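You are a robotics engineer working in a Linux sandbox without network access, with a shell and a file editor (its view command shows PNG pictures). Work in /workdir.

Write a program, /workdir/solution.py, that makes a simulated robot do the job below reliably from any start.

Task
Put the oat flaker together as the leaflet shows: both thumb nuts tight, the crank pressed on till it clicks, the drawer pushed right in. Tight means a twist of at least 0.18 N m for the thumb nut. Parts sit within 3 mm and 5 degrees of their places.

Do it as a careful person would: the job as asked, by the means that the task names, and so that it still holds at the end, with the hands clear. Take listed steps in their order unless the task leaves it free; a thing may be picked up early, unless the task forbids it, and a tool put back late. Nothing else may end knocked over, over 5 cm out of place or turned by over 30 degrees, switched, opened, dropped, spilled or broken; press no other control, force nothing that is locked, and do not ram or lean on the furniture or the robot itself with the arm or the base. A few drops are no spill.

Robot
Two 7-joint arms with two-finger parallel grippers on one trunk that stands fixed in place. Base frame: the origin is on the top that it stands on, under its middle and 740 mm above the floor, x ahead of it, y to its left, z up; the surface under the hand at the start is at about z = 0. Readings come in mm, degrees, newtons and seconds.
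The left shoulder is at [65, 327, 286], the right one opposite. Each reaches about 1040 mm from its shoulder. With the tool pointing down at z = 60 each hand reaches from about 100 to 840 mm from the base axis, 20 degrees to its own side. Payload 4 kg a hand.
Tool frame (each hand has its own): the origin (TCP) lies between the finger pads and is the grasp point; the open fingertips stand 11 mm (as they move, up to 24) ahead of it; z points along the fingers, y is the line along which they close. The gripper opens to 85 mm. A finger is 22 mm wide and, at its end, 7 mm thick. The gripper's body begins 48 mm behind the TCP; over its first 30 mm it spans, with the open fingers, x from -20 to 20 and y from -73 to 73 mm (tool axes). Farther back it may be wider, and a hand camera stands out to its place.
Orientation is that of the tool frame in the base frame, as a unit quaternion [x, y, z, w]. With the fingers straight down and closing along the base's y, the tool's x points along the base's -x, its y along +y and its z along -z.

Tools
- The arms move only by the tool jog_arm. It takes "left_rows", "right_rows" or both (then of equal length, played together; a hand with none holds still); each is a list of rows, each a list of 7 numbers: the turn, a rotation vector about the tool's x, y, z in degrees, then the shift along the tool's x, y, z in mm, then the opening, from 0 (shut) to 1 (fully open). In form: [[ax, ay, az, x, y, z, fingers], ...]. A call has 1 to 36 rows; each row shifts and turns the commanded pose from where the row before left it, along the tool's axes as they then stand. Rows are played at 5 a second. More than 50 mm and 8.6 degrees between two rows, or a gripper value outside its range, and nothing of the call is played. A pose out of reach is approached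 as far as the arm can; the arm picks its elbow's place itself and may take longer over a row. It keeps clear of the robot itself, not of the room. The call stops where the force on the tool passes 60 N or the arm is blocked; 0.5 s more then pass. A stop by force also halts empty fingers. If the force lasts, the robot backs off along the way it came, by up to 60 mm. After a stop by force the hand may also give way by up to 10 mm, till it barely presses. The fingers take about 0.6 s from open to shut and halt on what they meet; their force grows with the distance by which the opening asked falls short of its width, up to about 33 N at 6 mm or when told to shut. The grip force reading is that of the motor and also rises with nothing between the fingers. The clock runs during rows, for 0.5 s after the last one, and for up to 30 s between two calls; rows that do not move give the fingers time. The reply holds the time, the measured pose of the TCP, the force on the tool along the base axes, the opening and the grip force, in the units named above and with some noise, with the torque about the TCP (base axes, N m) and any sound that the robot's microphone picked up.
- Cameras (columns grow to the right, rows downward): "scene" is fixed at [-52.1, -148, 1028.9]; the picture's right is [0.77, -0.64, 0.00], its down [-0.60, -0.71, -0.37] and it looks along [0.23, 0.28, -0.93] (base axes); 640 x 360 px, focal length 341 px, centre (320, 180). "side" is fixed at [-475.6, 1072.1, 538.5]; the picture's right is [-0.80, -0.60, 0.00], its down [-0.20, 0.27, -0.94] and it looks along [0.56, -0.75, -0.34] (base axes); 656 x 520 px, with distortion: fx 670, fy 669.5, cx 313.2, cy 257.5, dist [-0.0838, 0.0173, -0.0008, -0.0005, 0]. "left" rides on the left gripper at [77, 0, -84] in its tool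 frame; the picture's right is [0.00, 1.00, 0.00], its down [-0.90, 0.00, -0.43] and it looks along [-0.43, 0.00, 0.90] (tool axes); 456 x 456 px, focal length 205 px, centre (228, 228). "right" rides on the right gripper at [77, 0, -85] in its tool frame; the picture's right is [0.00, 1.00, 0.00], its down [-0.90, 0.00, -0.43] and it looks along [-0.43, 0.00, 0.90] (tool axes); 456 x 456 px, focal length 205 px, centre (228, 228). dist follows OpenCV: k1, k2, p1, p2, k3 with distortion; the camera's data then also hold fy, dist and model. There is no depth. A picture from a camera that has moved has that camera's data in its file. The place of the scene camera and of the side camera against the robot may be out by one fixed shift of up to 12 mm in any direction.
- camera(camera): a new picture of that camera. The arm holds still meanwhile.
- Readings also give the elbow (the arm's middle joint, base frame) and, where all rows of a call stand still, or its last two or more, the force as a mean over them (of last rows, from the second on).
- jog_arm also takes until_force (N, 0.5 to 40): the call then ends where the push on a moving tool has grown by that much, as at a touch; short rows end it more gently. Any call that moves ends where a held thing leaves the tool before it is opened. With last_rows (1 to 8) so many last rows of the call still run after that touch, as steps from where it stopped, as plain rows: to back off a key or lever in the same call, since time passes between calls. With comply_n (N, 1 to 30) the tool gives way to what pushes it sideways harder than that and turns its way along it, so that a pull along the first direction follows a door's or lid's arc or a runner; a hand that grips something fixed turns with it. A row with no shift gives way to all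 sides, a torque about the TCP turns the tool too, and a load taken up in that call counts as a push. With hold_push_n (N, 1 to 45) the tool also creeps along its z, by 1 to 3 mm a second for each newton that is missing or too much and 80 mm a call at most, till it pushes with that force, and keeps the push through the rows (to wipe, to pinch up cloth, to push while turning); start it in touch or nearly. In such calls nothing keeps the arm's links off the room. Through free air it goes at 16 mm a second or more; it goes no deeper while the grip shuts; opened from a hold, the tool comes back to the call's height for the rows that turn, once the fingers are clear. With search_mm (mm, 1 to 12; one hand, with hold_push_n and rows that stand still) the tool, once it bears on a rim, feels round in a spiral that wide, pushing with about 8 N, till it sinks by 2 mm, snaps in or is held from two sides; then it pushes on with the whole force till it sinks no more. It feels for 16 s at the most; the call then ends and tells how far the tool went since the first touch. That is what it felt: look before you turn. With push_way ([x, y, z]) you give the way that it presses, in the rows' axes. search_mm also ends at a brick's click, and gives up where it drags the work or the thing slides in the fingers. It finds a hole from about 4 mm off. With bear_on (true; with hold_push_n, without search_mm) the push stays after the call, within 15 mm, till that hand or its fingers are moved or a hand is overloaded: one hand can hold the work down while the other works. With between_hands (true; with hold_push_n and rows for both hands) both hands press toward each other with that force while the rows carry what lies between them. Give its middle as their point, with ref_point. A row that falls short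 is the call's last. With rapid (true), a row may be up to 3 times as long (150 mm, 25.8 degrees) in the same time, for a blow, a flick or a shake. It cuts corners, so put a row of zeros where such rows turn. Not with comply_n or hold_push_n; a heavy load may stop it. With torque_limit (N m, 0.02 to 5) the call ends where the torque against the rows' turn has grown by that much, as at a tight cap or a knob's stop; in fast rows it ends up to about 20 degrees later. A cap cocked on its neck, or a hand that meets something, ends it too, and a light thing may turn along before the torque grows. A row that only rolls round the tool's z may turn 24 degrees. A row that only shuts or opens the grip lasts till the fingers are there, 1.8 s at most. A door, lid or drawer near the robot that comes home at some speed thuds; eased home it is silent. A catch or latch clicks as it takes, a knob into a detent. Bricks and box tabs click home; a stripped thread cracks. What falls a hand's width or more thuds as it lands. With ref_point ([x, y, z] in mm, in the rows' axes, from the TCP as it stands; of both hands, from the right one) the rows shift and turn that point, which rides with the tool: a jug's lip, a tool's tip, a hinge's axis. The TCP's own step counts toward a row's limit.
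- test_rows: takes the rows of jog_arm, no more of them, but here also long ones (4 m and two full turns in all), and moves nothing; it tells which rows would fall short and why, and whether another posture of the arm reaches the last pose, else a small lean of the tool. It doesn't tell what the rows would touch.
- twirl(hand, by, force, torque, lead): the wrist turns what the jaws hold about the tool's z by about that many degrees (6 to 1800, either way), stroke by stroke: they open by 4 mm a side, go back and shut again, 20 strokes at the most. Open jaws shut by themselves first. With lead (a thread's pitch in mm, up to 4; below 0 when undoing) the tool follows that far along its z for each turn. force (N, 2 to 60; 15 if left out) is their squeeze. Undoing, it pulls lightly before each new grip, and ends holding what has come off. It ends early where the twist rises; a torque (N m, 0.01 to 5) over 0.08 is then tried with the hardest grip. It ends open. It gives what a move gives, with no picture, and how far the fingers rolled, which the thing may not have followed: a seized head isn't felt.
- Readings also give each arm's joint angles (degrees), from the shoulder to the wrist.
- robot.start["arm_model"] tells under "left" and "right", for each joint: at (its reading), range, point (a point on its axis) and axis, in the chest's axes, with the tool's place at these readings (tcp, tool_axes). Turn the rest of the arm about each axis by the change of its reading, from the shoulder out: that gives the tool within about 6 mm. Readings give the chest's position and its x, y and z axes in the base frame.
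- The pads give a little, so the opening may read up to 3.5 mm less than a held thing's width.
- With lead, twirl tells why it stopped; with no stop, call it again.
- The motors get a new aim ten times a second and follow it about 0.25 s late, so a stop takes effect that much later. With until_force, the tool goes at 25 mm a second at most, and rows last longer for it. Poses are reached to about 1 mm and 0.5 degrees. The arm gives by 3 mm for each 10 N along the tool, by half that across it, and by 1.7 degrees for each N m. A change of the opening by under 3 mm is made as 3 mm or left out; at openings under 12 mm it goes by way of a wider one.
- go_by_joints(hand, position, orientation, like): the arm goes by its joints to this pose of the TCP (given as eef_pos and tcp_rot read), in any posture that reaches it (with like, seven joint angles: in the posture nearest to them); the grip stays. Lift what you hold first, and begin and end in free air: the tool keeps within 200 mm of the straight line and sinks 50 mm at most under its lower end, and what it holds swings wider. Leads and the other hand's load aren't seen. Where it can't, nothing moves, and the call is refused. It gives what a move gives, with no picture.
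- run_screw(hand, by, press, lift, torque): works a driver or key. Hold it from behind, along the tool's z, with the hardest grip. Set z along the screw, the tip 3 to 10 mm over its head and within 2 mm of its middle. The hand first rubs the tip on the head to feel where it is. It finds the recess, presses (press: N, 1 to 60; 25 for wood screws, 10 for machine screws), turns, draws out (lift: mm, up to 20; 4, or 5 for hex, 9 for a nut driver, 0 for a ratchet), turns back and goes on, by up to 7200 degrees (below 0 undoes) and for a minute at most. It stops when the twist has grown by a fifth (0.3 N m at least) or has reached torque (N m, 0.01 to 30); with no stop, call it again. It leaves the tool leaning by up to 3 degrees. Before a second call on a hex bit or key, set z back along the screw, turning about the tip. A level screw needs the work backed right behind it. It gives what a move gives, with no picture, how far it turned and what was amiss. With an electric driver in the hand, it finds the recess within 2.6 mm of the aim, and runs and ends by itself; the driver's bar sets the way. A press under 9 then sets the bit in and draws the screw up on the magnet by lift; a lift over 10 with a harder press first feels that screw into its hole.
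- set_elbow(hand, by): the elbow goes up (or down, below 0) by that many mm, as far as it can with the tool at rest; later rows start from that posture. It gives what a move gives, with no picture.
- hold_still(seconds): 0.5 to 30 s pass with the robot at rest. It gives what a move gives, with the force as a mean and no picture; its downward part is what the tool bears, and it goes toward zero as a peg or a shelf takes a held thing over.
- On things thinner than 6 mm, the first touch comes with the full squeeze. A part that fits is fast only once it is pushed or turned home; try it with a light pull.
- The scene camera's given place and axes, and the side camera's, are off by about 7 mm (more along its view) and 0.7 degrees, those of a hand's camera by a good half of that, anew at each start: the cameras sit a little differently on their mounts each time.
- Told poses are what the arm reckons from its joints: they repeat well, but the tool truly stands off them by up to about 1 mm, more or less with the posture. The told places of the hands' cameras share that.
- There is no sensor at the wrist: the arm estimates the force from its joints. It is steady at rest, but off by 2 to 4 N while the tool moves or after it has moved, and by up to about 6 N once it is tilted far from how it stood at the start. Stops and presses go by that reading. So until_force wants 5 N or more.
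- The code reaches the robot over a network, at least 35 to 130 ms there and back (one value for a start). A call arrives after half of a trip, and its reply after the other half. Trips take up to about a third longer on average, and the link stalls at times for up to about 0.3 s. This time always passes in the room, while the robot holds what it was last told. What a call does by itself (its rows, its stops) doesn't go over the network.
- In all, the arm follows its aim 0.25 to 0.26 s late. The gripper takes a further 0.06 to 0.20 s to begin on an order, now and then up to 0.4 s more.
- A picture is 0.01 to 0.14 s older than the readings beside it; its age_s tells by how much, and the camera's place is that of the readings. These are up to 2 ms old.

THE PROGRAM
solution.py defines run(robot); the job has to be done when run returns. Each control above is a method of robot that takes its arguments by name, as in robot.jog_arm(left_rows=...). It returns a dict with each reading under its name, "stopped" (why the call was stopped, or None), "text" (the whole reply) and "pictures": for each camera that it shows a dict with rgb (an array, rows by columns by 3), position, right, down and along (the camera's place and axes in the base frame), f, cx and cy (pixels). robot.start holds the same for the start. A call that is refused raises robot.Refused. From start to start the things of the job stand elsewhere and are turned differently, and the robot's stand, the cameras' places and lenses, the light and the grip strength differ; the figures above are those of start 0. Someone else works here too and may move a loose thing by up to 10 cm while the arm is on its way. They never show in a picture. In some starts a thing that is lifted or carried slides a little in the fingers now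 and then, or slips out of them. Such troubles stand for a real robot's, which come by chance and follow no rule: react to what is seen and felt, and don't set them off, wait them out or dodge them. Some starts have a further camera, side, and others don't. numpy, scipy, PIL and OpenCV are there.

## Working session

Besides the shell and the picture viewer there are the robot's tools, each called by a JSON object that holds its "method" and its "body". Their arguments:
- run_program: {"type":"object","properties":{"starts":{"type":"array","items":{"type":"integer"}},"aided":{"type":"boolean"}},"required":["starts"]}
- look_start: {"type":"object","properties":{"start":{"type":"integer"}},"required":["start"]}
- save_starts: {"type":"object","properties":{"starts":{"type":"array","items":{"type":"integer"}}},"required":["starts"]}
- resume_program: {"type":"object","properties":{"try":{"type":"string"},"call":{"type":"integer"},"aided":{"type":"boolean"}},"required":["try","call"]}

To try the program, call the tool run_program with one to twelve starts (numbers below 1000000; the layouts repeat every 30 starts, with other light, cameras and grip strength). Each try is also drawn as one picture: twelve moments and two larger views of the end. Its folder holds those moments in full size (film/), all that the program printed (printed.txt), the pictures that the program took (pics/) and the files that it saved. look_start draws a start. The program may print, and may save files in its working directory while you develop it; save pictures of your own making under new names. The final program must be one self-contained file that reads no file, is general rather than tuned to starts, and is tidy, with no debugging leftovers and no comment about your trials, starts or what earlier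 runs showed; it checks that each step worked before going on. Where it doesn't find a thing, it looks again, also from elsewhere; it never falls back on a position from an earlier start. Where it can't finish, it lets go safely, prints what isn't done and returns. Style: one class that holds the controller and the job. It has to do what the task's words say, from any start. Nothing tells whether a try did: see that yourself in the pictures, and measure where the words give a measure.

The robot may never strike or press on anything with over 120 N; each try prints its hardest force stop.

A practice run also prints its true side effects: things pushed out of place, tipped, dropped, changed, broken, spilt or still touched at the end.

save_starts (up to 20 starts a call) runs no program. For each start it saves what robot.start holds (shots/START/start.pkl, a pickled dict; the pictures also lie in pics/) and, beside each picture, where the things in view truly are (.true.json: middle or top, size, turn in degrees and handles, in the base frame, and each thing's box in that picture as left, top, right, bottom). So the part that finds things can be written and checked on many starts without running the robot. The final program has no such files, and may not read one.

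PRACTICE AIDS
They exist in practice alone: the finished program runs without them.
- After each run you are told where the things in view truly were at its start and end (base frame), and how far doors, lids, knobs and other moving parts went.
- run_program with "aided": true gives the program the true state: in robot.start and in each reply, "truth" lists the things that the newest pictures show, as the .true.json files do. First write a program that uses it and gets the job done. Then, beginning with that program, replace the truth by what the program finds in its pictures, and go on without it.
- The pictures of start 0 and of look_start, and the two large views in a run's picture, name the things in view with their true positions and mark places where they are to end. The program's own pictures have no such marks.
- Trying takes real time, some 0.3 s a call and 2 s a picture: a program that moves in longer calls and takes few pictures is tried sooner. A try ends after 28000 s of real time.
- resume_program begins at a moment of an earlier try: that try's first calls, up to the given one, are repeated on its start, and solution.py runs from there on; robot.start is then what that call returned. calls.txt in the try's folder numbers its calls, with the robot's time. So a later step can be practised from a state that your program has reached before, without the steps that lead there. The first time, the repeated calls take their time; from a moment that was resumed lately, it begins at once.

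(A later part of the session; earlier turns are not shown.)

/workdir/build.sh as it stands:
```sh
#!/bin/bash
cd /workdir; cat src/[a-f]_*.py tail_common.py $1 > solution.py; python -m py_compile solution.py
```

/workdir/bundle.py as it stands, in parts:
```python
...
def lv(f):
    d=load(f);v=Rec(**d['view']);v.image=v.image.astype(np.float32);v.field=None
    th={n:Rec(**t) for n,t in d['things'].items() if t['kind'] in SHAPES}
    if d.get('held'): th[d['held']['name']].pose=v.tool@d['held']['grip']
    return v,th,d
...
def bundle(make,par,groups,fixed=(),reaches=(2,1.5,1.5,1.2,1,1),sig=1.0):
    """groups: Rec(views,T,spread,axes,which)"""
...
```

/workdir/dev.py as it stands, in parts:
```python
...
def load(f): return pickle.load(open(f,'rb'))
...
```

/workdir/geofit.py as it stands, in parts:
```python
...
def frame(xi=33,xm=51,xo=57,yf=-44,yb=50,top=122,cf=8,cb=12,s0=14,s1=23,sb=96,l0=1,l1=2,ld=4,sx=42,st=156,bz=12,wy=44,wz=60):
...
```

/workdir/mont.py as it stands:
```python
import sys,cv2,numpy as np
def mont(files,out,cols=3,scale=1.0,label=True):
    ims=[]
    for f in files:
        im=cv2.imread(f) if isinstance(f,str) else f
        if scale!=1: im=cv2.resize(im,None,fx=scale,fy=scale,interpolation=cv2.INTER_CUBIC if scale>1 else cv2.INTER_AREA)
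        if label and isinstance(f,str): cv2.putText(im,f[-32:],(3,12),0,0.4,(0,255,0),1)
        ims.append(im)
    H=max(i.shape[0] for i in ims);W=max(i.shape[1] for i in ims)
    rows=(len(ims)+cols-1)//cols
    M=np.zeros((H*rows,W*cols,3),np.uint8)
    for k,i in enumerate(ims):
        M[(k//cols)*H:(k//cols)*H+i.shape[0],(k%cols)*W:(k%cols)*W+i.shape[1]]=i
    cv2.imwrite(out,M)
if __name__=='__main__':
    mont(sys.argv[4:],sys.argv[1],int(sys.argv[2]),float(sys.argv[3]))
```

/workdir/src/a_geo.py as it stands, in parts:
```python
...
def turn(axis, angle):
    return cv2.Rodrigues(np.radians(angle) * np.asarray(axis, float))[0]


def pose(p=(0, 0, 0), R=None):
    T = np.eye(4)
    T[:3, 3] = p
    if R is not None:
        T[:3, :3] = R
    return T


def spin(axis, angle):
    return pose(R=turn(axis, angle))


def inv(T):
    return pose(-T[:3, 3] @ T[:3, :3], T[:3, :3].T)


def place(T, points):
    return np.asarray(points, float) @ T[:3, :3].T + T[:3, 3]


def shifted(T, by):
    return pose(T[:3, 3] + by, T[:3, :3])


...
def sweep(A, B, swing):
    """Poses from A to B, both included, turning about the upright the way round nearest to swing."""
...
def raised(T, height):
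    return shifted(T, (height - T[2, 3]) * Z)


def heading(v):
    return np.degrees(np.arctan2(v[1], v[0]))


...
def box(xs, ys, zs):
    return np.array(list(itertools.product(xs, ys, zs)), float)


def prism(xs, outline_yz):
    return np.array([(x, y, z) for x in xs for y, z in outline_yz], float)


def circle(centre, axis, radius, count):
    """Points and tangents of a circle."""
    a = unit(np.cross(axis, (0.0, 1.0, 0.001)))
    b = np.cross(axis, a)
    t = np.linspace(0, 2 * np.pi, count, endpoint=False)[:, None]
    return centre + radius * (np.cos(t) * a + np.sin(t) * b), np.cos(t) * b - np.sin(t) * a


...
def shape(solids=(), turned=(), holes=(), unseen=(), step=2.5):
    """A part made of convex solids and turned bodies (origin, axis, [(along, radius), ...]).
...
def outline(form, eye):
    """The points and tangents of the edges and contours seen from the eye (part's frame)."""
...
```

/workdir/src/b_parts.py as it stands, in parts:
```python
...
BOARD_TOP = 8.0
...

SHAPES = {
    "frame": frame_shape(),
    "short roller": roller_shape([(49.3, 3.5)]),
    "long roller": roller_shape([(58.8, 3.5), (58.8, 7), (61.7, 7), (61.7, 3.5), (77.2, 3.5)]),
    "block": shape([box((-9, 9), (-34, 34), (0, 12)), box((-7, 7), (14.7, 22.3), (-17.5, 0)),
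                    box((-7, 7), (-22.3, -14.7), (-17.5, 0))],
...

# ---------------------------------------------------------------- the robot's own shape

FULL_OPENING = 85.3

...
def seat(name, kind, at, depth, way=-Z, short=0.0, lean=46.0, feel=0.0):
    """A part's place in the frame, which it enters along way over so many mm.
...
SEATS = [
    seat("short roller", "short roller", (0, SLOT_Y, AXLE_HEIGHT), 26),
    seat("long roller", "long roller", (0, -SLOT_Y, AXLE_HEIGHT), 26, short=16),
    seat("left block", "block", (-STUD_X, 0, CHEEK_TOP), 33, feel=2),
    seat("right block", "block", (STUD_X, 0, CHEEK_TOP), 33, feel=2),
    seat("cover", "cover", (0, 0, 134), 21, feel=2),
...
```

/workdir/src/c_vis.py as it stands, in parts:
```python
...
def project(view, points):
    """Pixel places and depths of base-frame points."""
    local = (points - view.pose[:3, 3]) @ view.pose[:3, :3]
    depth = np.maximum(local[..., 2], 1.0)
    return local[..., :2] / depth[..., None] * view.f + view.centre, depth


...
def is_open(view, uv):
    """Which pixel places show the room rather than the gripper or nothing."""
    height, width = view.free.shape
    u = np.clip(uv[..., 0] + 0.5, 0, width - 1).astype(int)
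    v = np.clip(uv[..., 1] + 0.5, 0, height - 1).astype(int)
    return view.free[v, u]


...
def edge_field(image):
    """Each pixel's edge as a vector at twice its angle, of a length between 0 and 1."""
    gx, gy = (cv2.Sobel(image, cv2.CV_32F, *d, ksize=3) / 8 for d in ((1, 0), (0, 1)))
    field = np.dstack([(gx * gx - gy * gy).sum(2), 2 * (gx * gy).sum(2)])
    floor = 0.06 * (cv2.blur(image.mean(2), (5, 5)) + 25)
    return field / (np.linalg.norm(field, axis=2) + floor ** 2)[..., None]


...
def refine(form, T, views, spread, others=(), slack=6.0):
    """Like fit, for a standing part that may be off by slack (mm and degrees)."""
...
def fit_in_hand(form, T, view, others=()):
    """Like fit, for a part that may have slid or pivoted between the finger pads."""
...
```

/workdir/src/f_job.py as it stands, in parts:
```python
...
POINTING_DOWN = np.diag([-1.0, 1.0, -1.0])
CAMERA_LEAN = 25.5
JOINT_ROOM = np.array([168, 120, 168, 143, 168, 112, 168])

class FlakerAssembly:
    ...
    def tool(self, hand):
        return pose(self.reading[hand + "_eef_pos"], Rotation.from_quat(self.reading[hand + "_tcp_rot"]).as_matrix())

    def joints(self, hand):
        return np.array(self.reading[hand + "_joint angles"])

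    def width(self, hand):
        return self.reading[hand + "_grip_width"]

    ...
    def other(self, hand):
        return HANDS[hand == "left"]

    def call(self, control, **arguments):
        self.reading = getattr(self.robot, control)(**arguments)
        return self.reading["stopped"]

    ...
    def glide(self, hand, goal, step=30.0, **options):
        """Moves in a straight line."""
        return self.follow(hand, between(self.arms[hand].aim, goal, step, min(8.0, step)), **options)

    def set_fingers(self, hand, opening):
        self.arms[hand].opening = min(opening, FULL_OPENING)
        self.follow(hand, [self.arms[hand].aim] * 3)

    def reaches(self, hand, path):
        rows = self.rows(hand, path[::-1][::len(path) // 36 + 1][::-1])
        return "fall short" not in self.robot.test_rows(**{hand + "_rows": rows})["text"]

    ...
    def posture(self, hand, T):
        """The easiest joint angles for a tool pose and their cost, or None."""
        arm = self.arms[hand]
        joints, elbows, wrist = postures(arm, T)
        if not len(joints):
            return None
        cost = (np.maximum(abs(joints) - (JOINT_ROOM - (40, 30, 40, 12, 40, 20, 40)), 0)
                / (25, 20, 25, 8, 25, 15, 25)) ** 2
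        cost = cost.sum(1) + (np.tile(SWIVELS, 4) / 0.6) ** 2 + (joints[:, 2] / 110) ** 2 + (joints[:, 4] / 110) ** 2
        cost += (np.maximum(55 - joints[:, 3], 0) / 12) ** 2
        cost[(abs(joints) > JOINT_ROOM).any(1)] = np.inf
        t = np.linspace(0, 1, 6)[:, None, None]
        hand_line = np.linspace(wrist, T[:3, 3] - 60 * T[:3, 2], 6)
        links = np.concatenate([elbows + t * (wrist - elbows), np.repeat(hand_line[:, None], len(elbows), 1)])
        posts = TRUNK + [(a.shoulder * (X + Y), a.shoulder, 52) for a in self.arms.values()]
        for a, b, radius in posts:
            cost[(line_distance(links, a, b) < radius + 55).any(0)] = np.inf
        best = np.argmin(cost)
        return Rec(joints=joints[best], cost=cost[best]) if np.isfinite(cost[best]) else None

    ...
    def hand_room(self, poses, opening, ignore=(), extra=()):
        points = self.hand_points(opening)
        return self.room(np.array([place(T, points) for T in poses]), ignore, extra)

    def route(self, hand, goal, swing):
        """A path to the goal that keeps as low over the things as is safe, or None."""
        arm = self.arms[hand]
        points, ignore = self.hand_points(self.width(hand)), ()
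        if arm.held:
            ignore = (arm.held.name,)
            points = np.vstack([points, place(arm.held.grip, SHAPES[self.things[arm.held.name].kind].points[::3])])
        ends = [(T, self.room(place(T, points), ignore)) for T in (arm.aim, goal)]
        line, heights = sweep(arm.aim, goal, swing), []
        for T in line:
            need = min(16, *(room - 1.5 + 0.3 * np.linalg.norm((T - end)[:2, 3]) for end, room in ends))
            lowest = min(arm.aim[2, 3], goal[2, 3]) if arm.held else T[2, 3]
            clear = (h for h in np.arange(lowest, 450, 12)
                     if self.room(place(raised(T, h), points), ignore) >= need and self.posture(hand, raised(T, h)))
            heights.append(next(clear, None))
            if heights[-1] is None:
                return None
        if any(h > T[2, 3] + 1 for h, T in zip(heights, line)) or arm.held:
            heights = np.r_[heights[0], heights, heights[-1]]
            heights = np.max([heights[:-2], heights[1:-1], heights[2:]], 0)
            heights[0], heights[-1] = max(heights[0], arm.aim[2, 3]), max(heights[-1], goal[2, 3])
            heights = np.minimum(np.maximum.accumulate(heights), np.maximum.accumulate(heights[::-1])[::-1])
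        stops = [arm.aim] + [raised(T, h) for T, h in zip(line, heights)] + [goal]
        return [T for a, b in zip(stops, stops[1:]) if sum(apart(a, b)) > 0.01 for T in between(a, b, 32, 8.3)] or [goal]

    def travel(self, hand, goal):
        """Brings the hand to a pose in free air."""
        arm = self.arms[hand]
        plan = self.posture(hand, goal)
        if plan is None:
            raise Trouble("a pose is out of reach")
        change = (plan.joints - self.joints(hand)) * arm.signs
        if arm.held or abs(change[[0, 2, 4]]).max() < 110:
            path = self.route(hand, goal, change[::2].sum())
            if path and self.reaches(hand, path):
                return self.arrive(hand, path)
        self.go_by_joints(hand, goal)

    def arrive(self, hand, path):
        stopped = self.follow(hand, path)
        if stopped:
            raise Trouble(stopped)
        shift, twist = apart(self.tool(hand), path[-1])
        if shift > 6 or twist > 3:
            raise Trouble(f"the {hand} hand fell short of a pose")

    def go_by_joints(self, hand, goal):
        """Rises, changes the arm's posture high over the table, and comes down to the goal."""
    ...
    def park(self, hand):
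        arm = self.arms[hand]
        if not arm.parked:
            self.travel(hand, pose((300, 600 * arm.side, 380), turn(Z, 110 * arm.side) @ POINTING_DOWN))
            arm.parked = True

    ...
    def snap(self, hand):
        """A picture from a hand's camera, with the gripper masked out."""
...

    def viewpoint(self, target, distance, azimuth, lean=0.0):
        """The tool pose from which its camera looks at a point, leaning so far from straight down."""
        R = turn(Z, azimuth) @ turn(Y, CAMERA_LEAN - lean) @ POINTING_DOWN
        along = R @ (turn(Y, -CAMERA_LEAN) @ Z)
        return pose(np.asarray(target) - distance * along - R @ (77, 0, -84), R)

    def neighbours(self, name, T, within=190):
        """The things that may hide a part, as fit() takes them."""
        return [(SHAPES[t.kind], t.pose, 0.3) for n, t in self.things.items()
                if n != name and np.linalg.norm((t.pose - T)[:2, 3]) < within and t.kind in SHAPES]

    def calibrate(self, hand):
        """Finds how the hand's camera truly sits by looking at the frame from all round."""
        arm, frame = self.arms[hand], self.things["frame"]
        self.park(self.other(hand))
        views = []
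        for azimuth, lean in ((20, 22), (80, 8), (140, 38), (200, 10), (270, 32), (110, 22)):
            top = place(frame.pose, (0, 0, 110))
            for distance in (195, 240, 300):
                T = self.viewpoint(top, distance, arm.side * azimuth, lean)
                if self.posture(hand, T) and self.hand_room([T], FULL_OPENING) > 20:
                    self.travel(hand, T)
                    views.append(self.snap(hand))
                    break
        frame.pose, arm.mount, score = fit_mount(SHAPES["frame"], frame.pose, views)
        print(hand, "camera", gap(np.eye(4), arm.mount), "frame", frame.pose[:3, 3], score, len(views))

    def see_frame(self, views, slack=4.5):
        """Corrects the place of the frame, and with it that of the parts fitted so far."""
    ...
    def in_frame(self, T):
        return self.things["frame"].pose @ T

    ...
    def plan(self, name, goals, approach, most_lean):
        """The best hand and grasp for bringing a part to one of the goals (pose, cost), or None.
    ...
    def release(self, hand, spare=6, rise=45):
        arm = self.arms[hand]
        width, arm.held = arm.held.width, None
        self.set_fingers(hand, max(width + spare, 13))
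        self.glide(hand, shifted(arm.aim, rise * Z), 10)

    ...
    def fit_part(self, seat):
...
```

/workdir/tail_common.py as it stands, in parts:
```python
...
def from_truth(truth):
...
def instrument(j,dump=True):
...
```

```bash
cd /workdir
python - <<'E'
s=open('src/f_job.py').read()
s=s.replace('''        line, heights = sweep(arm.aim, goal, swing), []
        for T in line:
            need = min(16, *(room - 1.5 + 0.3 * np.linalg.norm((T - end)[:2, 3]) for end, room in ends))
            lowest = min(arm.aim[2, 3], goal[2, 3]) if arm.held else T[2, 3]
''','''        line, heights = sweep(arm.aim, goal, swing), []
        for T in line:
            need = min(16, *(room - 1.5 + 0.3 * np.linalg.norm((T - end)[:2, 3]) for end, room in ends))
            lowest = min(arm.aim[2, 3], goal[2, 3]) if arm.held else T[2, 3]
            if len(line) > 3:
                lowest = max(lowest, T[2, 3] + self.rise_over_loose_things(place(T, points), ignore))
''')
s=s.replace('''    def route(self''','''    def rise_over_loose_things(self, points, ignore):
        """How far some points must rise to pass over the loose things, even ones that were shifted unseen."""
        rise = 40 - points[:, 2].min()
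        for name in {seat.name for seat in SEATS} & set(self.things) - set(self.fitted) - set(ignore):
            corners = place(self.things[name].pose, SHAPES[self.things[name].kind].corners)
            near = np.linalg.norm((points - corners.mean(0))[:, :2], axis=1) < 130
            if near.any():
                rise = max(rise, corners[:, 2].max() + 10 - points[near, 2].min())
        return rise

    def route(self''')
a=s.index('    def viewpoint(');b=s.index('    def neighbours(')
s=s[:a]+'''    def look_from(self, hand, eye, azimuth, lean):
        """A picture from a place, looking toward an azimuth and so far from straight down; None if out of reach."""
        R = turn(Z, azimuth) @ turn(Y, CAMERA_LEAN - lean) @ POINTING_DOWN
        T = pose(np.subtract(eye, R @ CAMERA_PLACE), R)
        if not self.posture(hand, T) or self.hand_room([T], FULL_OPENING) < 20:
            return None
        self.travel(hand, T)
        return self.snap(hand)

    def look_at(self, hand, target, distance, azimuth, lean):
        """A picture of a point from about so far off, or None."""
        for stretch in (1, 1.25, 1.55):
            eye = target + stretch * distance * turn(Z, azimuth) @ turn(Y, -lean) @ Z
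            view = self.look_from(hand, eye, azimuth, lean)
            if view:
                return view
        return None

    def survey(self, hand):
        """Pictures of the hand's side of the table from high over everything."""
        side = self.arms[hand].side
        self.park(self.other(hand))
        views = [self.look_from(hand, (x, side * y, z), side * azimuth, lean) for x, y, z, azimuth, lean in SURVEY]
        return [view for view in views if view]

'''+s[b:]
s=s.replace('''        views = []
        for azimuth, lean in ((20, 22), (80, 8), (140, 38), (200, 10), (270, 32), (110, 22)):
            top = place(frame.pose, (0, 0, 110))
            for distance in (195, 240, 300):
                T = self.viewpoint(top, distance, arm.side * azimuth, lean)
                if self.posture(hand, T) and self.hand_room([T], FULL_OPENING) > 20:
                    self.travel(hand, T)
                    views.append(self.snap(hand))
                    break
''','''        top = place(frame.pose, (0, 0, 110))
        views = [self.look_at(hand, top, 195, arm.side * azimuth, lean)
                 for azimuth, lean in ((270, 32), (200, 10), (140, 38), (110, 22), (80, 8), (20, 22))]
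        views = [view for view in views if view]
''')
s=s.replace("CAMERA_LEAN = 25.5\n","""CAMERA_PLACE, CAMERA_LEAN = (77, 0, -84), 25.5
SURVEY = [(220, 270, 480, 0, 60), (220, 400, 400, 20, 25), (480, 100, 400, 90, 25), (400, 300, 400, 150, 25),
          (220, 130, 400, 190, 25), (340, 440, 400, 270, 25)]
""")
s=s.replace("turn(Y, -lean) @ Z\n","turn(Y, -lean) @ Z\n")
open('src/f_job.py','w').write(s)
E
python - <<'E'
exec(open('/workdir/dev.py').read())
R=turn(Z,0)@turn(Y,25.5-40)@np.diag([-1.,1,-1]);print('along',R@(turn(Y,-25.5)@Z),'eye dir',turn(Y,-40)@Z)
E
cat > tail_aided.py <<'E'
def relocate(j,name=None):
    tr=from_truth(j.last['truth'])
    for n,t in j.things.items():
        if n in j.fitted or any(a.held and a.held.name==n for a in j.arms.values()): continue
        c=[u for u in tr.values() if u.kind==t.kind and not any(np.linalg.norm((u.pose-o.pose)[:3,3])<8 for m,o in j.things.items() if m!=n and o.kind==t.kind)]
        if c:
            u=min(c,key=lambda u:np.linalg.norm((u.pose-t.pose)[:3,3]));d=np.linalg.norm((u.pose-t.pose)[:3,3])
            if 7<d<(400 if n==name else 110): print('  MOVED',n,(u.pose-t.pose)[:3,3]);t.pose=u.pose
def prepare(robot,survey=True):
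    j=FlakerAssembly(robot); j.things=from_truth(robot.start['truth']); instrument(j)
    pickle.dump(robot.start['truth'],open('truth.pkl','wb'))
    if survey:
        for h in('right','left'): j.survey(h)
    for h in('left','right'): j.calibrate(h)
    pickle.dump({h:a.mount for h,a in j.arms.items()},open('mounts.pkl','wb'))
    sl=j.see_lying
    def see_lying(name,views): relocate(j);return sl(name,views)
    j.see_lying=see_lying
    return j
def attempt(j,s):
    for k in range(3):
        try: return j.fit_part(s)
        except Trouble as t:
            print('TROUBLE',t)
            for h,a in j.arms.items():
                if a.held: raise
                if not a.parked:
                    j.call('hold_still',seconds=1.5);j.set_fingers(h,max(j.width(h),40));j.glide(h,raised(a.aim,max(250,a.aim[2,3])));j.snap(h);relocate(j,s.name)
def done(j,hand,s,variant):
    j.things[s.name].pose=j.in_frame(variant);j.fitted.append(s.name)
    j.set_fingers(hand,85.3);v=j.snap(hand);j.see_frame([v]);j.see_lying(s.name,[v])
def run(robot):
    j=prepare(robot)
    for s in SEATS[:6]:
        hand,variant=attempt(j,s)
        if s.kind=='nut':
            print('  at',j.tool(hand)[:3,3],j.joints(hand))
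            for i in range(4):
                j.call('twirl',hand=hand,by=720,lead=1.25,torque=0.25)
                print(j.reading['stopped'],j.reading['text'].split('clock')[0],j.tool(hand)[:3,3],j.joints(hand),j.reading['clock'])
            print(j.reading['text'][:1200])
            j.arms[hand].aim=j.tool(hand)
        j.release(hand,5)
        done(j,hand,s,variant)
E
./build.sh tail_aided.py
```

```text
along [ 0.64  0.   -0.77] eye dir [-0.64  0.    0.77]
```

{"method": "run_program", "body": {"starts": [4], "aided": true}}

```text
start 4: the program crashed; ended at 9 s after 4 calls; force stops 0; side effects: none; picture: runs/011_start4/film.png
truly, at the start (base frame, mm): oat flaker frame middle [307.0, 77.0, 78.0], turned -96.0 degrees; short roller middle [387.0, 359.0, 28.0], turned -3.0 degrees; long roller middle [327.0, 348.0, 28.0], turned -3.0 degrees; bearing block middle [244.0, 277.0, 23.0], turned 90.0 degrees; bearing block middle [462.0, 375.0, 15.0], turned 9.0 degrees; roller cover middle [266.0, 356.0, 21.0], turned -93.0 degrees; oat hopper middle [519.0, -60.0, 39.0], turned -66.0 degrees; oat drawer middle [211.0, -362.0, 31.0], turned 177.0 degrees; thumb nut middle [213.0, -252.0, 17.0], turned -93.0 degrees; thumb nut middle [272.0, -255.0, 17.0], turned -93.0 degrees; flaker crank middle [312.0, -371.0, 19.0], turned -99.0 degrees; oat flaker leaflet middle [602.0, 210.0, 133.0], turned -94.0 degrees; hopper board middle [268.0, -330.0, 9.0], turned -93.0 degrees; roller board middle [325.0, 318.0, 16.0], turned -93.0 degrees
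truly, at the end (base frame, mm): oat flaker frame middle [307.0, 77.0, 78.0], turned -96.0 degrees; short roller middle [387.0, 359.0, 28.0], turned -3.0 degrees; long roller middle [327.0, 348.0, 28.0], turned -3.0 degrees; bearing block middle [244.0, 277.0, 23.0], turned 90.0 degrees; bearing block middle [462.0, 375.0, 15.0], turned 9.0 degrees; roller cover middle [266.0, 356.0, 21.0], turned -93.0 degrees; oat hopper middle [519.0, -60.0, 39.0], turned -66.0 degrees; oat drawer middle [211.0, -362.0, 31.0], turned 177.0 degrees; thumb nut middle [213.0, -252.0, 17.0], turned -93.0 degrees; thumb nut middle [272.0, -255.0, 17.0], turned -93.0 degrees; flaker crank middle [312.0, -371.0, 19.0], turned -99.0 degrees; dish cloth middle [196.0, 842.0, 162.0], its own corners [[123.0, 916.0, 161.0], [123.0, 912.0, 163.0], [274.0, 904.0, 162.0], [273.0, 905.0, 161.0]], 52% lying open; arepa press middle [438.0, 857.0, 180.0], turned -93.0 degrees; arepa press lid middle [607.0, 847.0, 330.0], turned to 110.0 degrees (shut 0.0, open 110.0)
truly, parts that move: arepa press lid turns from 0 (shut) to 110 (open) degrees: 110 at the start, 110 to 110 on the way, 110 at the end
Traceback (most recent call last):
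  File "solution.py", line 1209, in run
    j=prepare(robot)
  File "solution.py", line 1189, in prepare
    for h in('right','left'): j.survey(h)
                              ~~~~~~~~^^^
  File "solution.py", line 912, in survey
    views = [self.look_from(hand, (x, side * y, z), side * azimuth, lean) for x, y, z, azimuth, lean in SURVEY]
             ~~~~~~~~~~~~~~^^^^^^^^^^^^^^^^^^^^^^^^^^^^^^^^^^^^^^^^^^^^^^
  File "solution.py", line 896, in look_from
    self.travel(hand, T)
    ~~~~~~~~~~~^^^^^^^^^
  File "solution.py", line 833, in travel
    self.go_by_joints(hand, goal)
    ~~~~~~~~~~~~~~~~~^^^^^^^^^^^^
  File "solution.py", line 868, in go_by_joints
    raise Trouble("the way down is out of reach")
<run_path>.Trouble: the way down is out of reach
```

```bash
cd /workdir && python - <<'E'
import json,glob
own=('flaker','roller','block','hopper','drawer','nut')
for s in range(30):
  seen={}
  for f in glob.glob(f'shots/{s}/**/*.true.json',recursive=True):
    d=json.load(open(f))
    for t in (d if isinstance(d,list) else d['things']):
      c=t.get('centre') or t.get('top')
      if not any(o in t['name'] for o in own) and c and c[2]>-50 and abs(c[1])<1100 and -500<c[0]<1100: seen[t['name']]=[int(x) for x in c]+[t.get('foot_top_z',[0,0])[1]]
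  if seen: print(s,seen)
E
python - <<'E'
import cv2,numpy as np,glob
from mont import mont
ims=[]
for s in (4,1,2,5,6,8,9,11,20):
    f=glob.glob(f'/workdir/shots/{s}/**/*scene.png',recursive=True)[0];im=cv2.resize(cv2.imread(f),None,fx=.68,fy=.68,interpolation=cv2.INTER_AREA);cv2.putText(im,str(s),(3,14),0,.5,(0,255,0));ims.append(im)
mont(ims,'/workdir/tmp/a.png',3)
E
```

```text
20 {'arepa press': [255, 1066, 180, 200.0], 'dish cloth': [18, 1017, 162, 0], 'arepa press lid': [424, 1080, 330, 0]}
```

View /workdir/tmp/a.png

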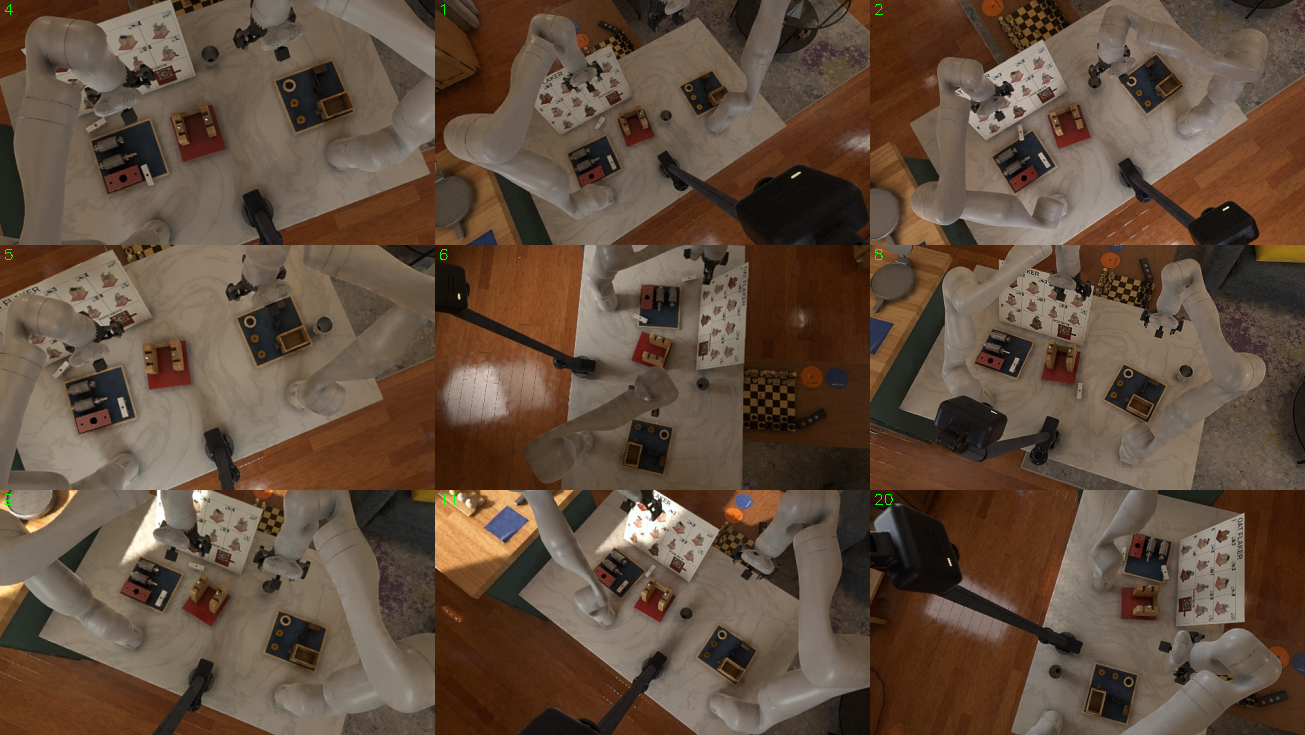

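```bash
cd /workdir && python - <<'E'
s=open('src/f_job.py').read()
s=s.replace("np.arange(lowest, 450, 12)","np.arange(lowest, max(lowest + 60, 420), 12)")
s=s.replace("pose((300, 600 * arm.side, 380)","pose((280, 580 * arm.side, 400)")
s=s.replace("""        if not len(joints):
            return None
        cost =""","""        if not len(joints) or (abs(wrist[1]) > 620 and wrist[2] < 260):
            return None
        cost =""")
open('src/f_job.py','w').write(s)
E
./build.sh tail_aided.py
```

```text
(no output)
```

{"method": "run_program", "body": {"starts": [4], "aided": true}}

```text
start 4: the program crashed; ended at 249 s after 143 calls; force stops 0; side effects: flaker drive is still touched; picture: runs/012_start4/film.png
truly, at the start (base frame, mm): oat flaker frame middle [307.0, 77.0, 78.0], turned -96.0 degrees; short roller middle [387.0, 359.0, 28.0], turned -3.0 degrees; long roller middle [327.0, 348.0, 28.0], turned -3.0 degrees; bearing block middle [244.0, 277.0, 23.0], turned 90.0 degrees; bearing block middle [462.0, 375.0, 15.0], turned 9.0 degrees; roller cover middle [266.0, 356.0, 21.0], turned -93.0 degrees; oat hopper middle [519.0, -60.0, 39.0], turned -66.0 degrees; oat drawer middle [211.0, -362.0, 31.0], turned 177.0 degrees; thumb nut middle [213.0, -252.0, 17.0], turned -93.0 degrees; thumb nut middle [272.0, -255.0, 17.0], turned -93.0 degrees; flaker crank middle [312.0, -371.0, 19.0], turned -99.0 degrees; oat flaker leaflet middle [602.0, 210.0, 133.0], turned -94.0 degrees; hopper board middle [268.0, -330.0, 9.0], turned -93.0 degrees; roller board middle [325.0, 318.0, 16.0], turned -93.0 degrees
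truly, at the end (base frame, mm): oat flaker frame middle [307.0, 77.0, 78.0], turned -96.0 degrees; short roller middle [345.0, 73.0, 100.0], turned -6.0 degrees; long roller middle [324.0, 348.0, 256.0], turned -3.0 degrees; bearing block middle [244.0, 277.0, 23.0], turned 90.0 degrees; bearing block middle [462.0, 375.0, 15.0], turned 9.0 degrees; roller cover middle [265.0, 356.0, 21.0], turned -93.0 degrees; oat hopper middle [519.0, -60.0, 39.0], turned -66.0 degrees; oat drawer middle [211.0, -362.0, 31.0], turned 177.0 degrees; thumb nut middle [213.0, -252.0, 17.0], turned -93.0 degrees; thumb nut middle [272.0, -255.0, 17.0], turned -93.0 degrees; flaker crank middle [312.0, -371.0, 19.0], turned -99.0 degrees; roller board middle [325.0, 318.0, 16.0], turned -93.0 degrees; oat flaker leaflet middle [602.0, 210.0, 133.0], turned -94.0 degrees
truly, parts that move: arepa press lid turns from 0 (shut) to 110 (open) degrees: 110 at the start, 110 to 110 on the way, 110 at the end
left camera [-2.24 -0.88  2.97  0.06 -0.21 -0.21] frame [327.75  74.48  -0.06] 0.5839444880270662 6
right camera [-0.13  0.31  6.07 -0.2  -0.19 -0.26] frame [326.41  73.88  -0.07] 0.6123229516352854 6
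== plan short roller left cost 0.3 lean 0 z [-0. -0. -1.]
  lying short roller [ 1.51  1.07  0.32 -0.28  0.02 -0.08] 0.67 381 [v26] err [1.5 1.1 0.3] tilt 89.7/90
picked short roller left lean 0 width 35.6 31.7 [ -5.7  31.    0.1 128.   -0.9  21.  -80.2]
  held [-0.76  0.46  1.05  0.    0.96 -0.27] 0.6 140 [v27] err [ 1.  -0.7 -0.6] tilt 90.8/90
  frame [1.45 1.06 0.09 0.1  0.04 0.55] 0.61 450
  held [-0.15  0.12  0.76  0.   -2.58  0.79] 0.6 145 [v28] err [ 1.5 -0.8 -1.1] tilt 87.5/90
  frame [-0.21  0.02  0.15  0.01 -0.01 -0.06] 0.64 430
  held [ 0.19  0.1  -0.16 -0.    0.01 -0.03] 0.58 144 [v29] err [ 1.8 -0.4 -1.2] tilt 89.7/92
  frame [ 0.46  0.13  0.19 -0.01 -0.05 -0.04] 0.59 440
  insert left -0.4 off [ 0.16 -0.22 -0.41 -0.7   0.13 -0.06] [-0.4  2.2  0.4] False []
  frame [-0.33 -0.18  0.18 -0.01  0.03 -0.05] 0.63 734
  lying short roller [-0.03  0.18  0.03  0.01 -0.    0.5 ] 0.45 132 [v30] err [1.2 0.3 0.6] tilt 89.9/90
== plan long roller left cost 1.0 lean 0 z [ 0.21 -0.02 -0.98]
  lying long roller [-0.43 -0.3  -0.25  0.15 -0.01 -0.2 ] 0.67 497 [v32] err [-0.5 -0.5 -0.3] tilt 90.2/90
picked long roller left lean 0 width 35.6 31.7 [  42.5   94.2  112.   128.6  -66.6  108.7 -175.3]
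TROUBLE it found no way there; nothing moved
Traceback (most recent call last):
  File "solution.py", line 1211, in run
    hand,variant=attempt(j,s)
                 ~~~~~~~^^^^^
  File "solution.py", line 1198, in attempt
    try: return j.fit_part(s)
                ~~~~~~~~~~^^^
  File "solution.py", line 1127, in fit_part
    self.insert(hand, seat, variant)
    ~~~~~~~~~~~^^^^^^^^^^^^^^^^^^^^^
  File "solution.py", line 1077, in insert
    tool = self.line_up(hand, seat, variant)
  File "solution.py", line 1059, in line_up
    self.travel(hand, hover(15))
    ~~~~~~~~~~~^^^^^^^^^^^^^^^^^
  File "solution.py", line 833, in travel
    self.go_by_joints(hand, goal)
    ~~~~~~~~~~~~~~~~~^^^^^^^^^^^^
  File "solution.py", line 870, in go_by_joints
    raise Trouble(reason)
<run_path>.Trouble: it found no way there; nothing moved
```

```bash
cd /workdir && grep -n gbj runs/012_start4/printed.txt | head; sed -n 112,143p runs/012_start4/calls.txt | awk '{printf "%s:%s:%s ",$1,$2,$4}'; cat > t2.py <<'E'
from bundle import *
exec(open('src/f_job.py').read())
st=load('shots/4/start.pkl')
class R: start=st
j=FlakerAssembly(R)
for i in (30,31,32):
    v,th,d=lv('runs/012_start4/v%03d.pkl'%i);p=j.posture('left',v.tool);print(i,v.tool[:3,3],heading(-v.tool[:3,0]),v.tool[:3,2],p.joints,p.cost)
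print(j.arms['left'].signs)
E
python t2.py
```

```text
112:216.8:jog_arm 113:216.9:camera 114:218.3:jog_arm 115:218.4:camera 116:219.6:jog_arm 117:219.7:camera 118:221.0:jog_arm 119:221.8:jog_arm 120:225.4:jog_arm 121:227.4:jog_arm 122:229.0:jog_arm 123:230.6:jog_arm 124:230.7:camera 125:231.6:test_rows 126:237.9:jog_arm 127:237.9:camera 128:239.0:jog_arm 129:239.1:camera 130:240.4:jog_arm 131:243.2:jog_arm 132:244.8:jog_arm 133:246.0:jog_arm 134:246.3:test_rows 135:248.5:jog_arm 30 [345.7  72.4 160. ] -95.51217346116151 [ 0.01  0.02 -1.  ] [  43.02   21.35    0.    110.17    1.6    49.2  -128.56] 0.0007108246295406376
31 [330.4 361.5 139.7] 87.32830949327267 [-0.2   0.02 -0.98] [ -4.32  18.56   0.   121.82   2.6   51.29  95.09] 0.0005583932803126732
32 [330.3 362.4  99.8] 87.18336926032502 [-0.21  0.02 -0.98] [ -4.58  24.04   0.   124.36   2.86  43.59  95.07] 0.0006737918418867494
[-1.  1.  1.  1.  1.  1.  1.]
```

```bash
cd /workdir && python - <<'E'
s=open('src/f_job.py').read()
s=s.replace('''            path = self.route(hand, goal, change[::2].sum())
            if path and self.reaches(hand, path):
                return self.arrive(hand, path)
        self.go_by_joints(hand, goal)
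''','''            path = self.route(hand, goal, change[::2] @ (1, 1, -1, -1))
            if path and self.reaches(hand, path):
                self.arrive(hand, path)
                if arm.held or abs(plan.joints - self.joints(hand)).max() < 75:
                    return
                print("  ODD POSTURE", self.joints(hand), plan.joints)
        print("  gbj", hand, bool(arm.held), self.joints(hand), plan.joints)
        self.go_by_joints(hand, goal)
''')
open('src/f_job.py','w').write(s)
E
./build.sh tail_aided.py
```

```text
(no output)
```

{"method": "run_program", "body": {"starts": [4], "aided": true}}

```text
start 4: the program crashed; ended at 425 s after 235 calls; force stops 0; side effects: none; picture: runs/013_start4/film.png
truly, at the start (base frame, mm): oat flaker frame middle [307.0, 77.0, 78.0], turned -96.0 degrees; short roller middle [387.0, 359.0, 28.0], turned -3.0 degrees; long roller middle [327.0, 348.0, 28.0], turned -3.0 degrees; bearing block middle [244.0, 277.0, 23.0], turned 90.0 degrees; bearing block middle [462.0, 375.0, 15.0], turned 9.0 degrees; roller cover middle [266.0, 356.0, 21.0], turned -93.0 degrees; oat hopper middle [519.0, -60.0, 39.0], turned -66.0 degrees; oat drawer middle [211.0, -362.0, 31.0], turned 177.0 degrees; thumb nut middle [213.0, -252.0, 17.0], turned -93.0 degrees; thumb nut middle [272.0, -255.0, 17.0], turned -93.0 degrees; flaker crank middle [312.0, -371.0, 19.0], turned -99.0 degrees; oat flaker leaflet middle [602.0, 210.0, 133.0], turned -94.0 degrees; hopper board middle [268.0, -330.0, 9.0], turned -93.0 degrees; roller board middle [325.0, 318.0, 16.0], turned -93.0 degrees
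truly, at the end (base frame, mm): oat flaker frame middle [307.0, 77.0, 78.0], turned -96.0 degrees; short roller middle [345.0, 74.0, 100.0], turned -6.0 degrees; long roller middle [307.0, 63.0, 100.0], turned -6.0 degrees; bearing block middle [332.0, 117.0, 119.0], turned 84.0 degrees; bearing block middle [468.0, 433.0, 15.0], turned 9.0 degrees; roller cover middle [265.0, 356.0, 21.0], turned -93.0 degrees; oat hopper middle [519.0, -60.0, 39.0], turned -66.0 degrees; oat drawer middle [211.0, -362.0, 31.0], turned 177.0 degrees; thumb nut middle [213.0, -252.0, 17.0], turned -93.0 degrees; thumb nut middle [272.0, -255.0, 17.0], turned -93.0 degrees; flaker crank middle [312.0, -371.0, 19.0], turned -99.0 degrees; oat flaker leaflet middle [602.0, 210.0, 133.0], turned -94.0 degrees; roller board middle [325.0, 318.0, 16.0], turned -93.0 degrees; hopper board middle [268.0, -330.0, 9.0], turned -93.0 degrees; tube lid middle [188.0, 20.0, -235.0], turned -93.0 degrees; treat cup middle [218.0, 189.0, -232.0], turned -93.0 degrees
truly, parts that move: arepa press lid turns from 0 (shut) to 110 (open) degrees: 110 at the start, 110 to 110 on the way, 110 at the end
tilt 0.9/0
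  frame [ 0.68  0.05 -0.17 -0.02 -0.1   0.11] 0.61 331
  insert left 12.4 off [ 0.   -0.33 12.42  0.28 -0.11 -0.18] [-1.4 -0.3 -1.1] True []
  search: None [ 0.5  -1.53 12.32  0.25 -0.11  0.05] [2.9 2.2 3.9] []
  held [ -0.68  -0.2   10.2   -0.07 -19.    -0.23] 0.41 100 [v56] err [ -7.  -86.   29.5] tilt 19.3/0
  frame [-0.22 -0.45  0.24 -0.03  0.02 -0.09] 0.63 322
  held [-6.61 -0.08 -6.13  0.05 -4.17 -0.44] 0.47 83 [v57] err [ -1.4 -84.4  44.8] tilt 4.3/0
  frame [-0.45  0.18  0.11  0.01  0.03  0.07] 0.59 301
  held [ 6.63 -1.03 10.21 -0.36  4.21  0.34] 0.64 102 [v58] err [-17.8 -84.   29.7] tilt 4.2/0
  frame [-0.22  0.55 -0.03  0.15  0.11  0.07] 0.61 255
  held [-6.95 -0.01 -4.22  0.02  1.07 -0.2 ] 0.45 89 [v59] err [ -2.7 -83.6  42.6] tilt 1.3/0
  frame [ 0.25 -0.18  0.07 -0.02 -0.03 -0.12] 0.64 292
  insert left 11.4 off [-0.2  -0.21 11.36  0.04  0.15  0.19] [-0.6  0.6 -0.7] True []
  search: None [ 2.7  -0.71 11.26  0.05 -0.3   1.34] [3.3 0.9 4.4] []
  held [-4.52 -0.2   8.01 -0.06  2.41  0.13] 0.59 88 [v60] err [ -4.  -85.5  29.7] tilt 2.7/0
  frame [ 0.17 -0.02  0.47  0.04 -0.13  0.06] 0.58 270
  held [ 0.29 -0.2  -1.29  0.08 12.65  0.09] 0.45 95 [v61] err [ -9.3 -83.9  40.5] tilt 12.2/0
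  frame [-0.32 -0.41  0.25 -0.01  0.08  0.03] 0.57 323
  held [-1.2   0.09 -0.2   0.12 -0.19  0.22] 0.35 94 [v62] err [ -8.2 -83.5  38.6] tilt 0.5/0
  frame [-0.19  0.53  0.88  0.02 -0.08  0.12] 0.53 300
  held [ 5.22 -0.17 -6.95 -0.13  0.41 -0.05] 0.35 97 [v63] err [-15.8 -81.1  41.1] tilt 0.2/0
  frame [-0.55  2.82  0.83  0.01  0.23 -0.05] 0.46 257
  insert left 14.7 off [-0.07 -1.07 14.75  0.05  0.03 -0.18] [-0.7 -0.8 -1.2] True []
  search: None [ 3.73  5.93 11.75 -0.09  0.16  0.03] [ 0.2 -1.7  6.4] []
TROUBLE the right block does not go in
Traceback (most recent call last):
  File "solution.py", line 1215, in run
    hand,variant=attempt(j,s)
                 ~~~~~~~^^^^^
  File "solution.py", line 1202, in attempt
    try: return j.fit_part(s)
                ~~~~~~~~~~^^^
  File "solution.py", line 1131, in fit_part
    self.insert(hand, seat, variant)
    ~~~~~~~~~~~^^^^^^^^^^^^^^^^^^^^^
  File "solution.py", line 1094, in insert
    raise Trouble(f"the {seat.name} does not go in")
<run_path>.Trouble: the right block does not go in
```

```bash
cd /workdir && python - <<'E'
s=open('src/b_parts.py').read()
s=s.replace('''SHAPES = {
''','''def board_shape():
    solids = [box((-110, 110), (-100, 100), (0, BOARD_TOP - 0.6))]
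    for s in (-1, 1):
        solids += [box((104 * s, 110 * s), (-100, 100), (0, BOARD_TOP)), box((-110, 110), (94 * s, 100 * s), (0, BOARD_TOP))]
    return shape(solids, step=8)


SHAPES = {
    "leaflet": shape([prism((-210, 210), [(-96, 0), (96, 0), (96, 265)])], step=10),
    "board": board_shape(),
''')
s=s.replace('''

# ---------------------------------------------------------------- the robot's own shape''','''

def rest(axis=X, angle=0, period=360, rank=0):
    """A way to lie on a level top.  It looks the same after period degrees about the upright,
    and rank tells how often the part has to be turned over before it can be fitted."""
    return Rec(pose=spin(axis, angle), period=period, rank=rank)


RESTS = {
    "leaflet": [rest()], "board": [rest(period=180)], "frame": [rest()],
    "short roller": [rest(period=180)], "long roller": [rest()], "cover": [rest(period=180)],
    "block": [rest(period=180), rest(Y, 90, rank=1), rest(X, 90, rank=1), rest(Y, 180, 180, rank=2)],
    "nut": [rest(period=1), rest(X, 90, rank=1), rest(X, 180, 1, rank=2)],
    "hopper": [rest(period=1), rest(X, 76, rank=1), rest(X, 90, rank=1), rest(X, 180, 1, rank=2)],
    "crank": [rest(X, 90), rest(X, -90)],
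    "drawer": [rest(), rest(X, -90, rank=1), rest(Y, 90, rank=2), rest(Y, -90, rank=2), rest(Y, 180, rank=2)],
}


def corners(kind, T):
    return place(T, SHAPES[kind].corners)


def middle(kind, T):
    return place(T, (SHAPES[kind].corners.min(0) + SHAPES[kind].corners.max(0)) / 2)


def radius(kind):
    return np.linalg.norm(SHAPES[kind].corners - middle(kind, np.eye(4)), axis=1).max()


def resting(kind, lie, spot, yaw):
    """The pose of a part that lies in a given way with its middle over a spot on a level top."""
    T = spin(Z, yaw) @ lie.pose
    return shifted(T, spot - np.r_[middle(kind, T)[:2], corners(kind, T)[:, 2].min()])


# ---------------------------------------------------------------- the robot's own shape''')
open('src/b_parts.py','w').write(s)
E
cat > src/d_find.py <<'E'
# ---------------------------------------------------------------- finding things

def make_chart(views, low, high, cell):
    """A top-down chart of the room between two corners (x, y); its levels are drawn as needed."""
    size = tuple(int(n) for n in (np.subtract(high, low) / cell)[::-1])
    return Rec(views=views, low=np.array(low, float), cell=cell, size=size, levels={},
               images=[cv2.GaussianBlur(view.image, (0, 0), 0.2 * cell) for view in views])


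def chart_level(chart, height):
    """The edges at one height, as far as the pictures agree on them; rows run along x."""
    level = int(round(height / chart.cell))
    if level not in chart.levels:
        to_room = np.array([[0, chart.cell, chart.low[0]], [chart.cell, 0, chart.low[1]], [0, 0, level * chart.cell], [0, 0, 1]])
        columns, rows = np.arange(chart.size[0], dtype=np.float32), np.arange(chart.size[1], dtype=np.float32)[:, None]
        total, count = np.zeros((*chart.size[::-1], 2), np.float32), np.float32(0.3)
        for view, image in zip(chart.views, chart.images):
            lens = np.array([[view.f, 0, view.centre[0]], [0, view.f, view.centre[1]], [0, 0, 1]])
            H = lens @ (inv(view.pose) @ to_room)[:3]
            shown = cv2.warpPerspective(view.free.astype(np.uint8), H, chart.size, flags=cv2.WARP_INVERSE_MAP)
            depth = np.float32(H[2, 0]) * columns + np.float32(H[2, 1]) * rows + np.float32(H[2, 2])
            weight = (cv2.erode(shown, None) & (depth > 60)) * (400 / np.maximum(depth, 250)) ** 2
            if weight.any():
                flat = cv2.warpPerspective(image, H, chart.size, flags=cv2.WARP_INVERSE_MAP | cv2.INTER_LINEAR)
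                total += edge_field(flat) * weight[..., None]
                count = count + weight
        field = cv2.GaussianBlur(total / (count + 0 * columns + 0 * rows)[..., None], (0, 0), 0.7)
        chart.levels[level] = cv2.split(field)
    return chart.levels[level]


def sightings(kind, lie, chart, floor, count=4):
    """The likeliest poses (score, pose) of a part that lies in a given way on a top at height floor."""
    T = resting(kind, lie, np.array([0, 0, floor]), 0)
    points, tangents = outline(SHAPES[kind], place(inv(T), (1, 1, 3000)))
    points, tangents = place(T, points), tangents @ T[:3, :3].T
    level = np.flatnonzero(abs(tangents[:, 2]) < 0.4)
    level = level[np.linspace(0, len(level) - 1, min(len(level), 70)).astype(int)]
    points, doubled = points[level], 2 * np.radians([heading(t[[1, 0]]) + 90 for t in tangents[level]])
    lengthwise = np.cos(doubled) > 0
    reach = int(np.linalg.norm(points[:, :2], axis=1).max() / chart.cell) + 2
    planes = {z: [np.pad(p, reach) for p in chart_level(chart, z)] for z in np.unique((points[:, 2] / chart.cell).round()) * chart.cell}
    width, height = chart.size
    best, best_yaw = np.zeros((height, width), np.float32), np.zeros((height, width), np.float32)
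    for yaw in np.arange(0, lie.period, min(15, 130 / reach)):
        cells = (place(spin(Z, yaw), points) / chart.cell).round().astype(int)
        sums = np.zeros((2, height, width), np.float32)
        for (i, j, k), angle, group in zip(cells + (reach, reach, 0), doubled - 2 * np.radians(yaw), lengthwise):
            for plane, share in zip(planes[k * chart.cell], (np.cos(angle), np.sin(angle))):
                cv2.scaleAdd(plane[i:i + height, j:j + width], share, sums[int(group)], sums[int(group)])
        shares = np.maximum(sums, 0) / np.maximum([(~lengthwise).sum(), lengthwise.sum()], 1).astype(np.float32)[:, None, None]
        score = shares[0] + shares[1] if min(lengthwise.sum(), (~lengthwise).sum()) < 4 else 2 * np.sqrt(shares[0] * shares[1])
        best_yaw[score > best] = yaw
        best = np.maximum(best, score)
    found = []
    for _ in range(count):
        i, j = np.unravel_index(np.argmax(best), best.shape)
        spot = np.r_[chart.low + chart.cell * np.array([i, j]), floor]
        found.append((float(best[i, j]), resting(kind, lie, spot, best_yaw[i, j])))
        cv2.circle(best, (int(j), int(i)), reach // 2 + 2, 0, -1)
    return found


def nearest_views(views, point, count=5):
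    """The closest of the views that show a point."""
    showing = [view for view in views if project(view, point)[1] > 60 and is_open(view, project(view, point)[0])]
    return sorted(showing, key=lambda view: np.linalg.norm(view.pose[:3, 3] - point))[:count]
E
cat > t3.py <<'E'
from bundle import *
exec(open('tail_common.py').read())
R=sys.argv[1]+'/'
mounts=load(R+'mounts.pkl');tr=from_truth(load(R+'truth.pkl'))
V=[]
for i in range(1,25):
    v,th,d=lv(R+'v%03d.pkl'%i);v.pose=v.told@mounts[d['hand']];V.append(v)
charts={}
for kind,cell,floors in(('frame',4,[0]),('leaflet',8,[0]),('board',4,[0]),('drawer',2.5,[0,8]),('hopper',2.5,[0,8]),('cover',2.5,[0,8,18]),('long roller',2.5,[0,9]),('short roller',2.5,[0,9]),('crank',2.5,[0,8]),('block',2.5,[0,8]),('nut',2.5,[0,8])):
    t=time.time()
    if cell not in charts: charts[cell]=make_chart(V[:12] if cell>2.5 else V,(-60,-560),(680,620),cell)
    c=[x for fl in floors for x in sightings(kind,RESTS[kind][0],charts[cell],fl)]
    c.sort(key=lambda x:-x[0]);out=[];t=time.time()-t
    for s,T in c[:6]:
        e=min(np.linalg.norm(middle(kind,T)-middle(kind,u.pose)) for u in tr.values() if u.kind==kind)
        r=refine(SHAPES[kind],T,nearest_views(V,middle(kind,T)),(3,3,2,.5,.5,3),(),cell*1.5)
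        e2=min(np.linalg.norm(middle(kind,r.pose)-middle(kind,u.pose)) for u in tr.values() if u.kind==kind)
        out.append(f'{s:.2f}/{r.score:.2f}({e:.0f},{e2:.0f})')
    print(f'{kind:12s} {t:.1f}s',' '.join(out))
ch=charts[2.5]
def show(z):
    a,b=chart_level(ch,z);return cv2.cvtColor((np.clip(np.hypot(a,b)*300,0,255)).astype(np.uint8)[::-1,::-1],cv2.COLOR_GRAY2BGR)
mont([show(z) for z in (0,25,37,78)],'tmp/a.png',2)
E
python t3.py runs/013_start4
```

```text
Traceback (most recent call last):
  File "/workdir/t3.py", line 12, in <module>
    c=[x for fl in floors for x in sightings(kind,RESTS[kind][0],charts[cell],fl)]
                                   ~~~~~~~~~^^^^^^^^^^^^^^^^^^^^^^^^^^^^^^^^^^^^^
  File "/workdir/src/d_find.py", line 49, in sightings
    for plane, share in zip(planes[k * chart.cell], (np.cos(angle), np.sin(angle))):
                            ~~~~~~^^^^^^^^^^^^^^^^
KeyError: np.int64(108)
```

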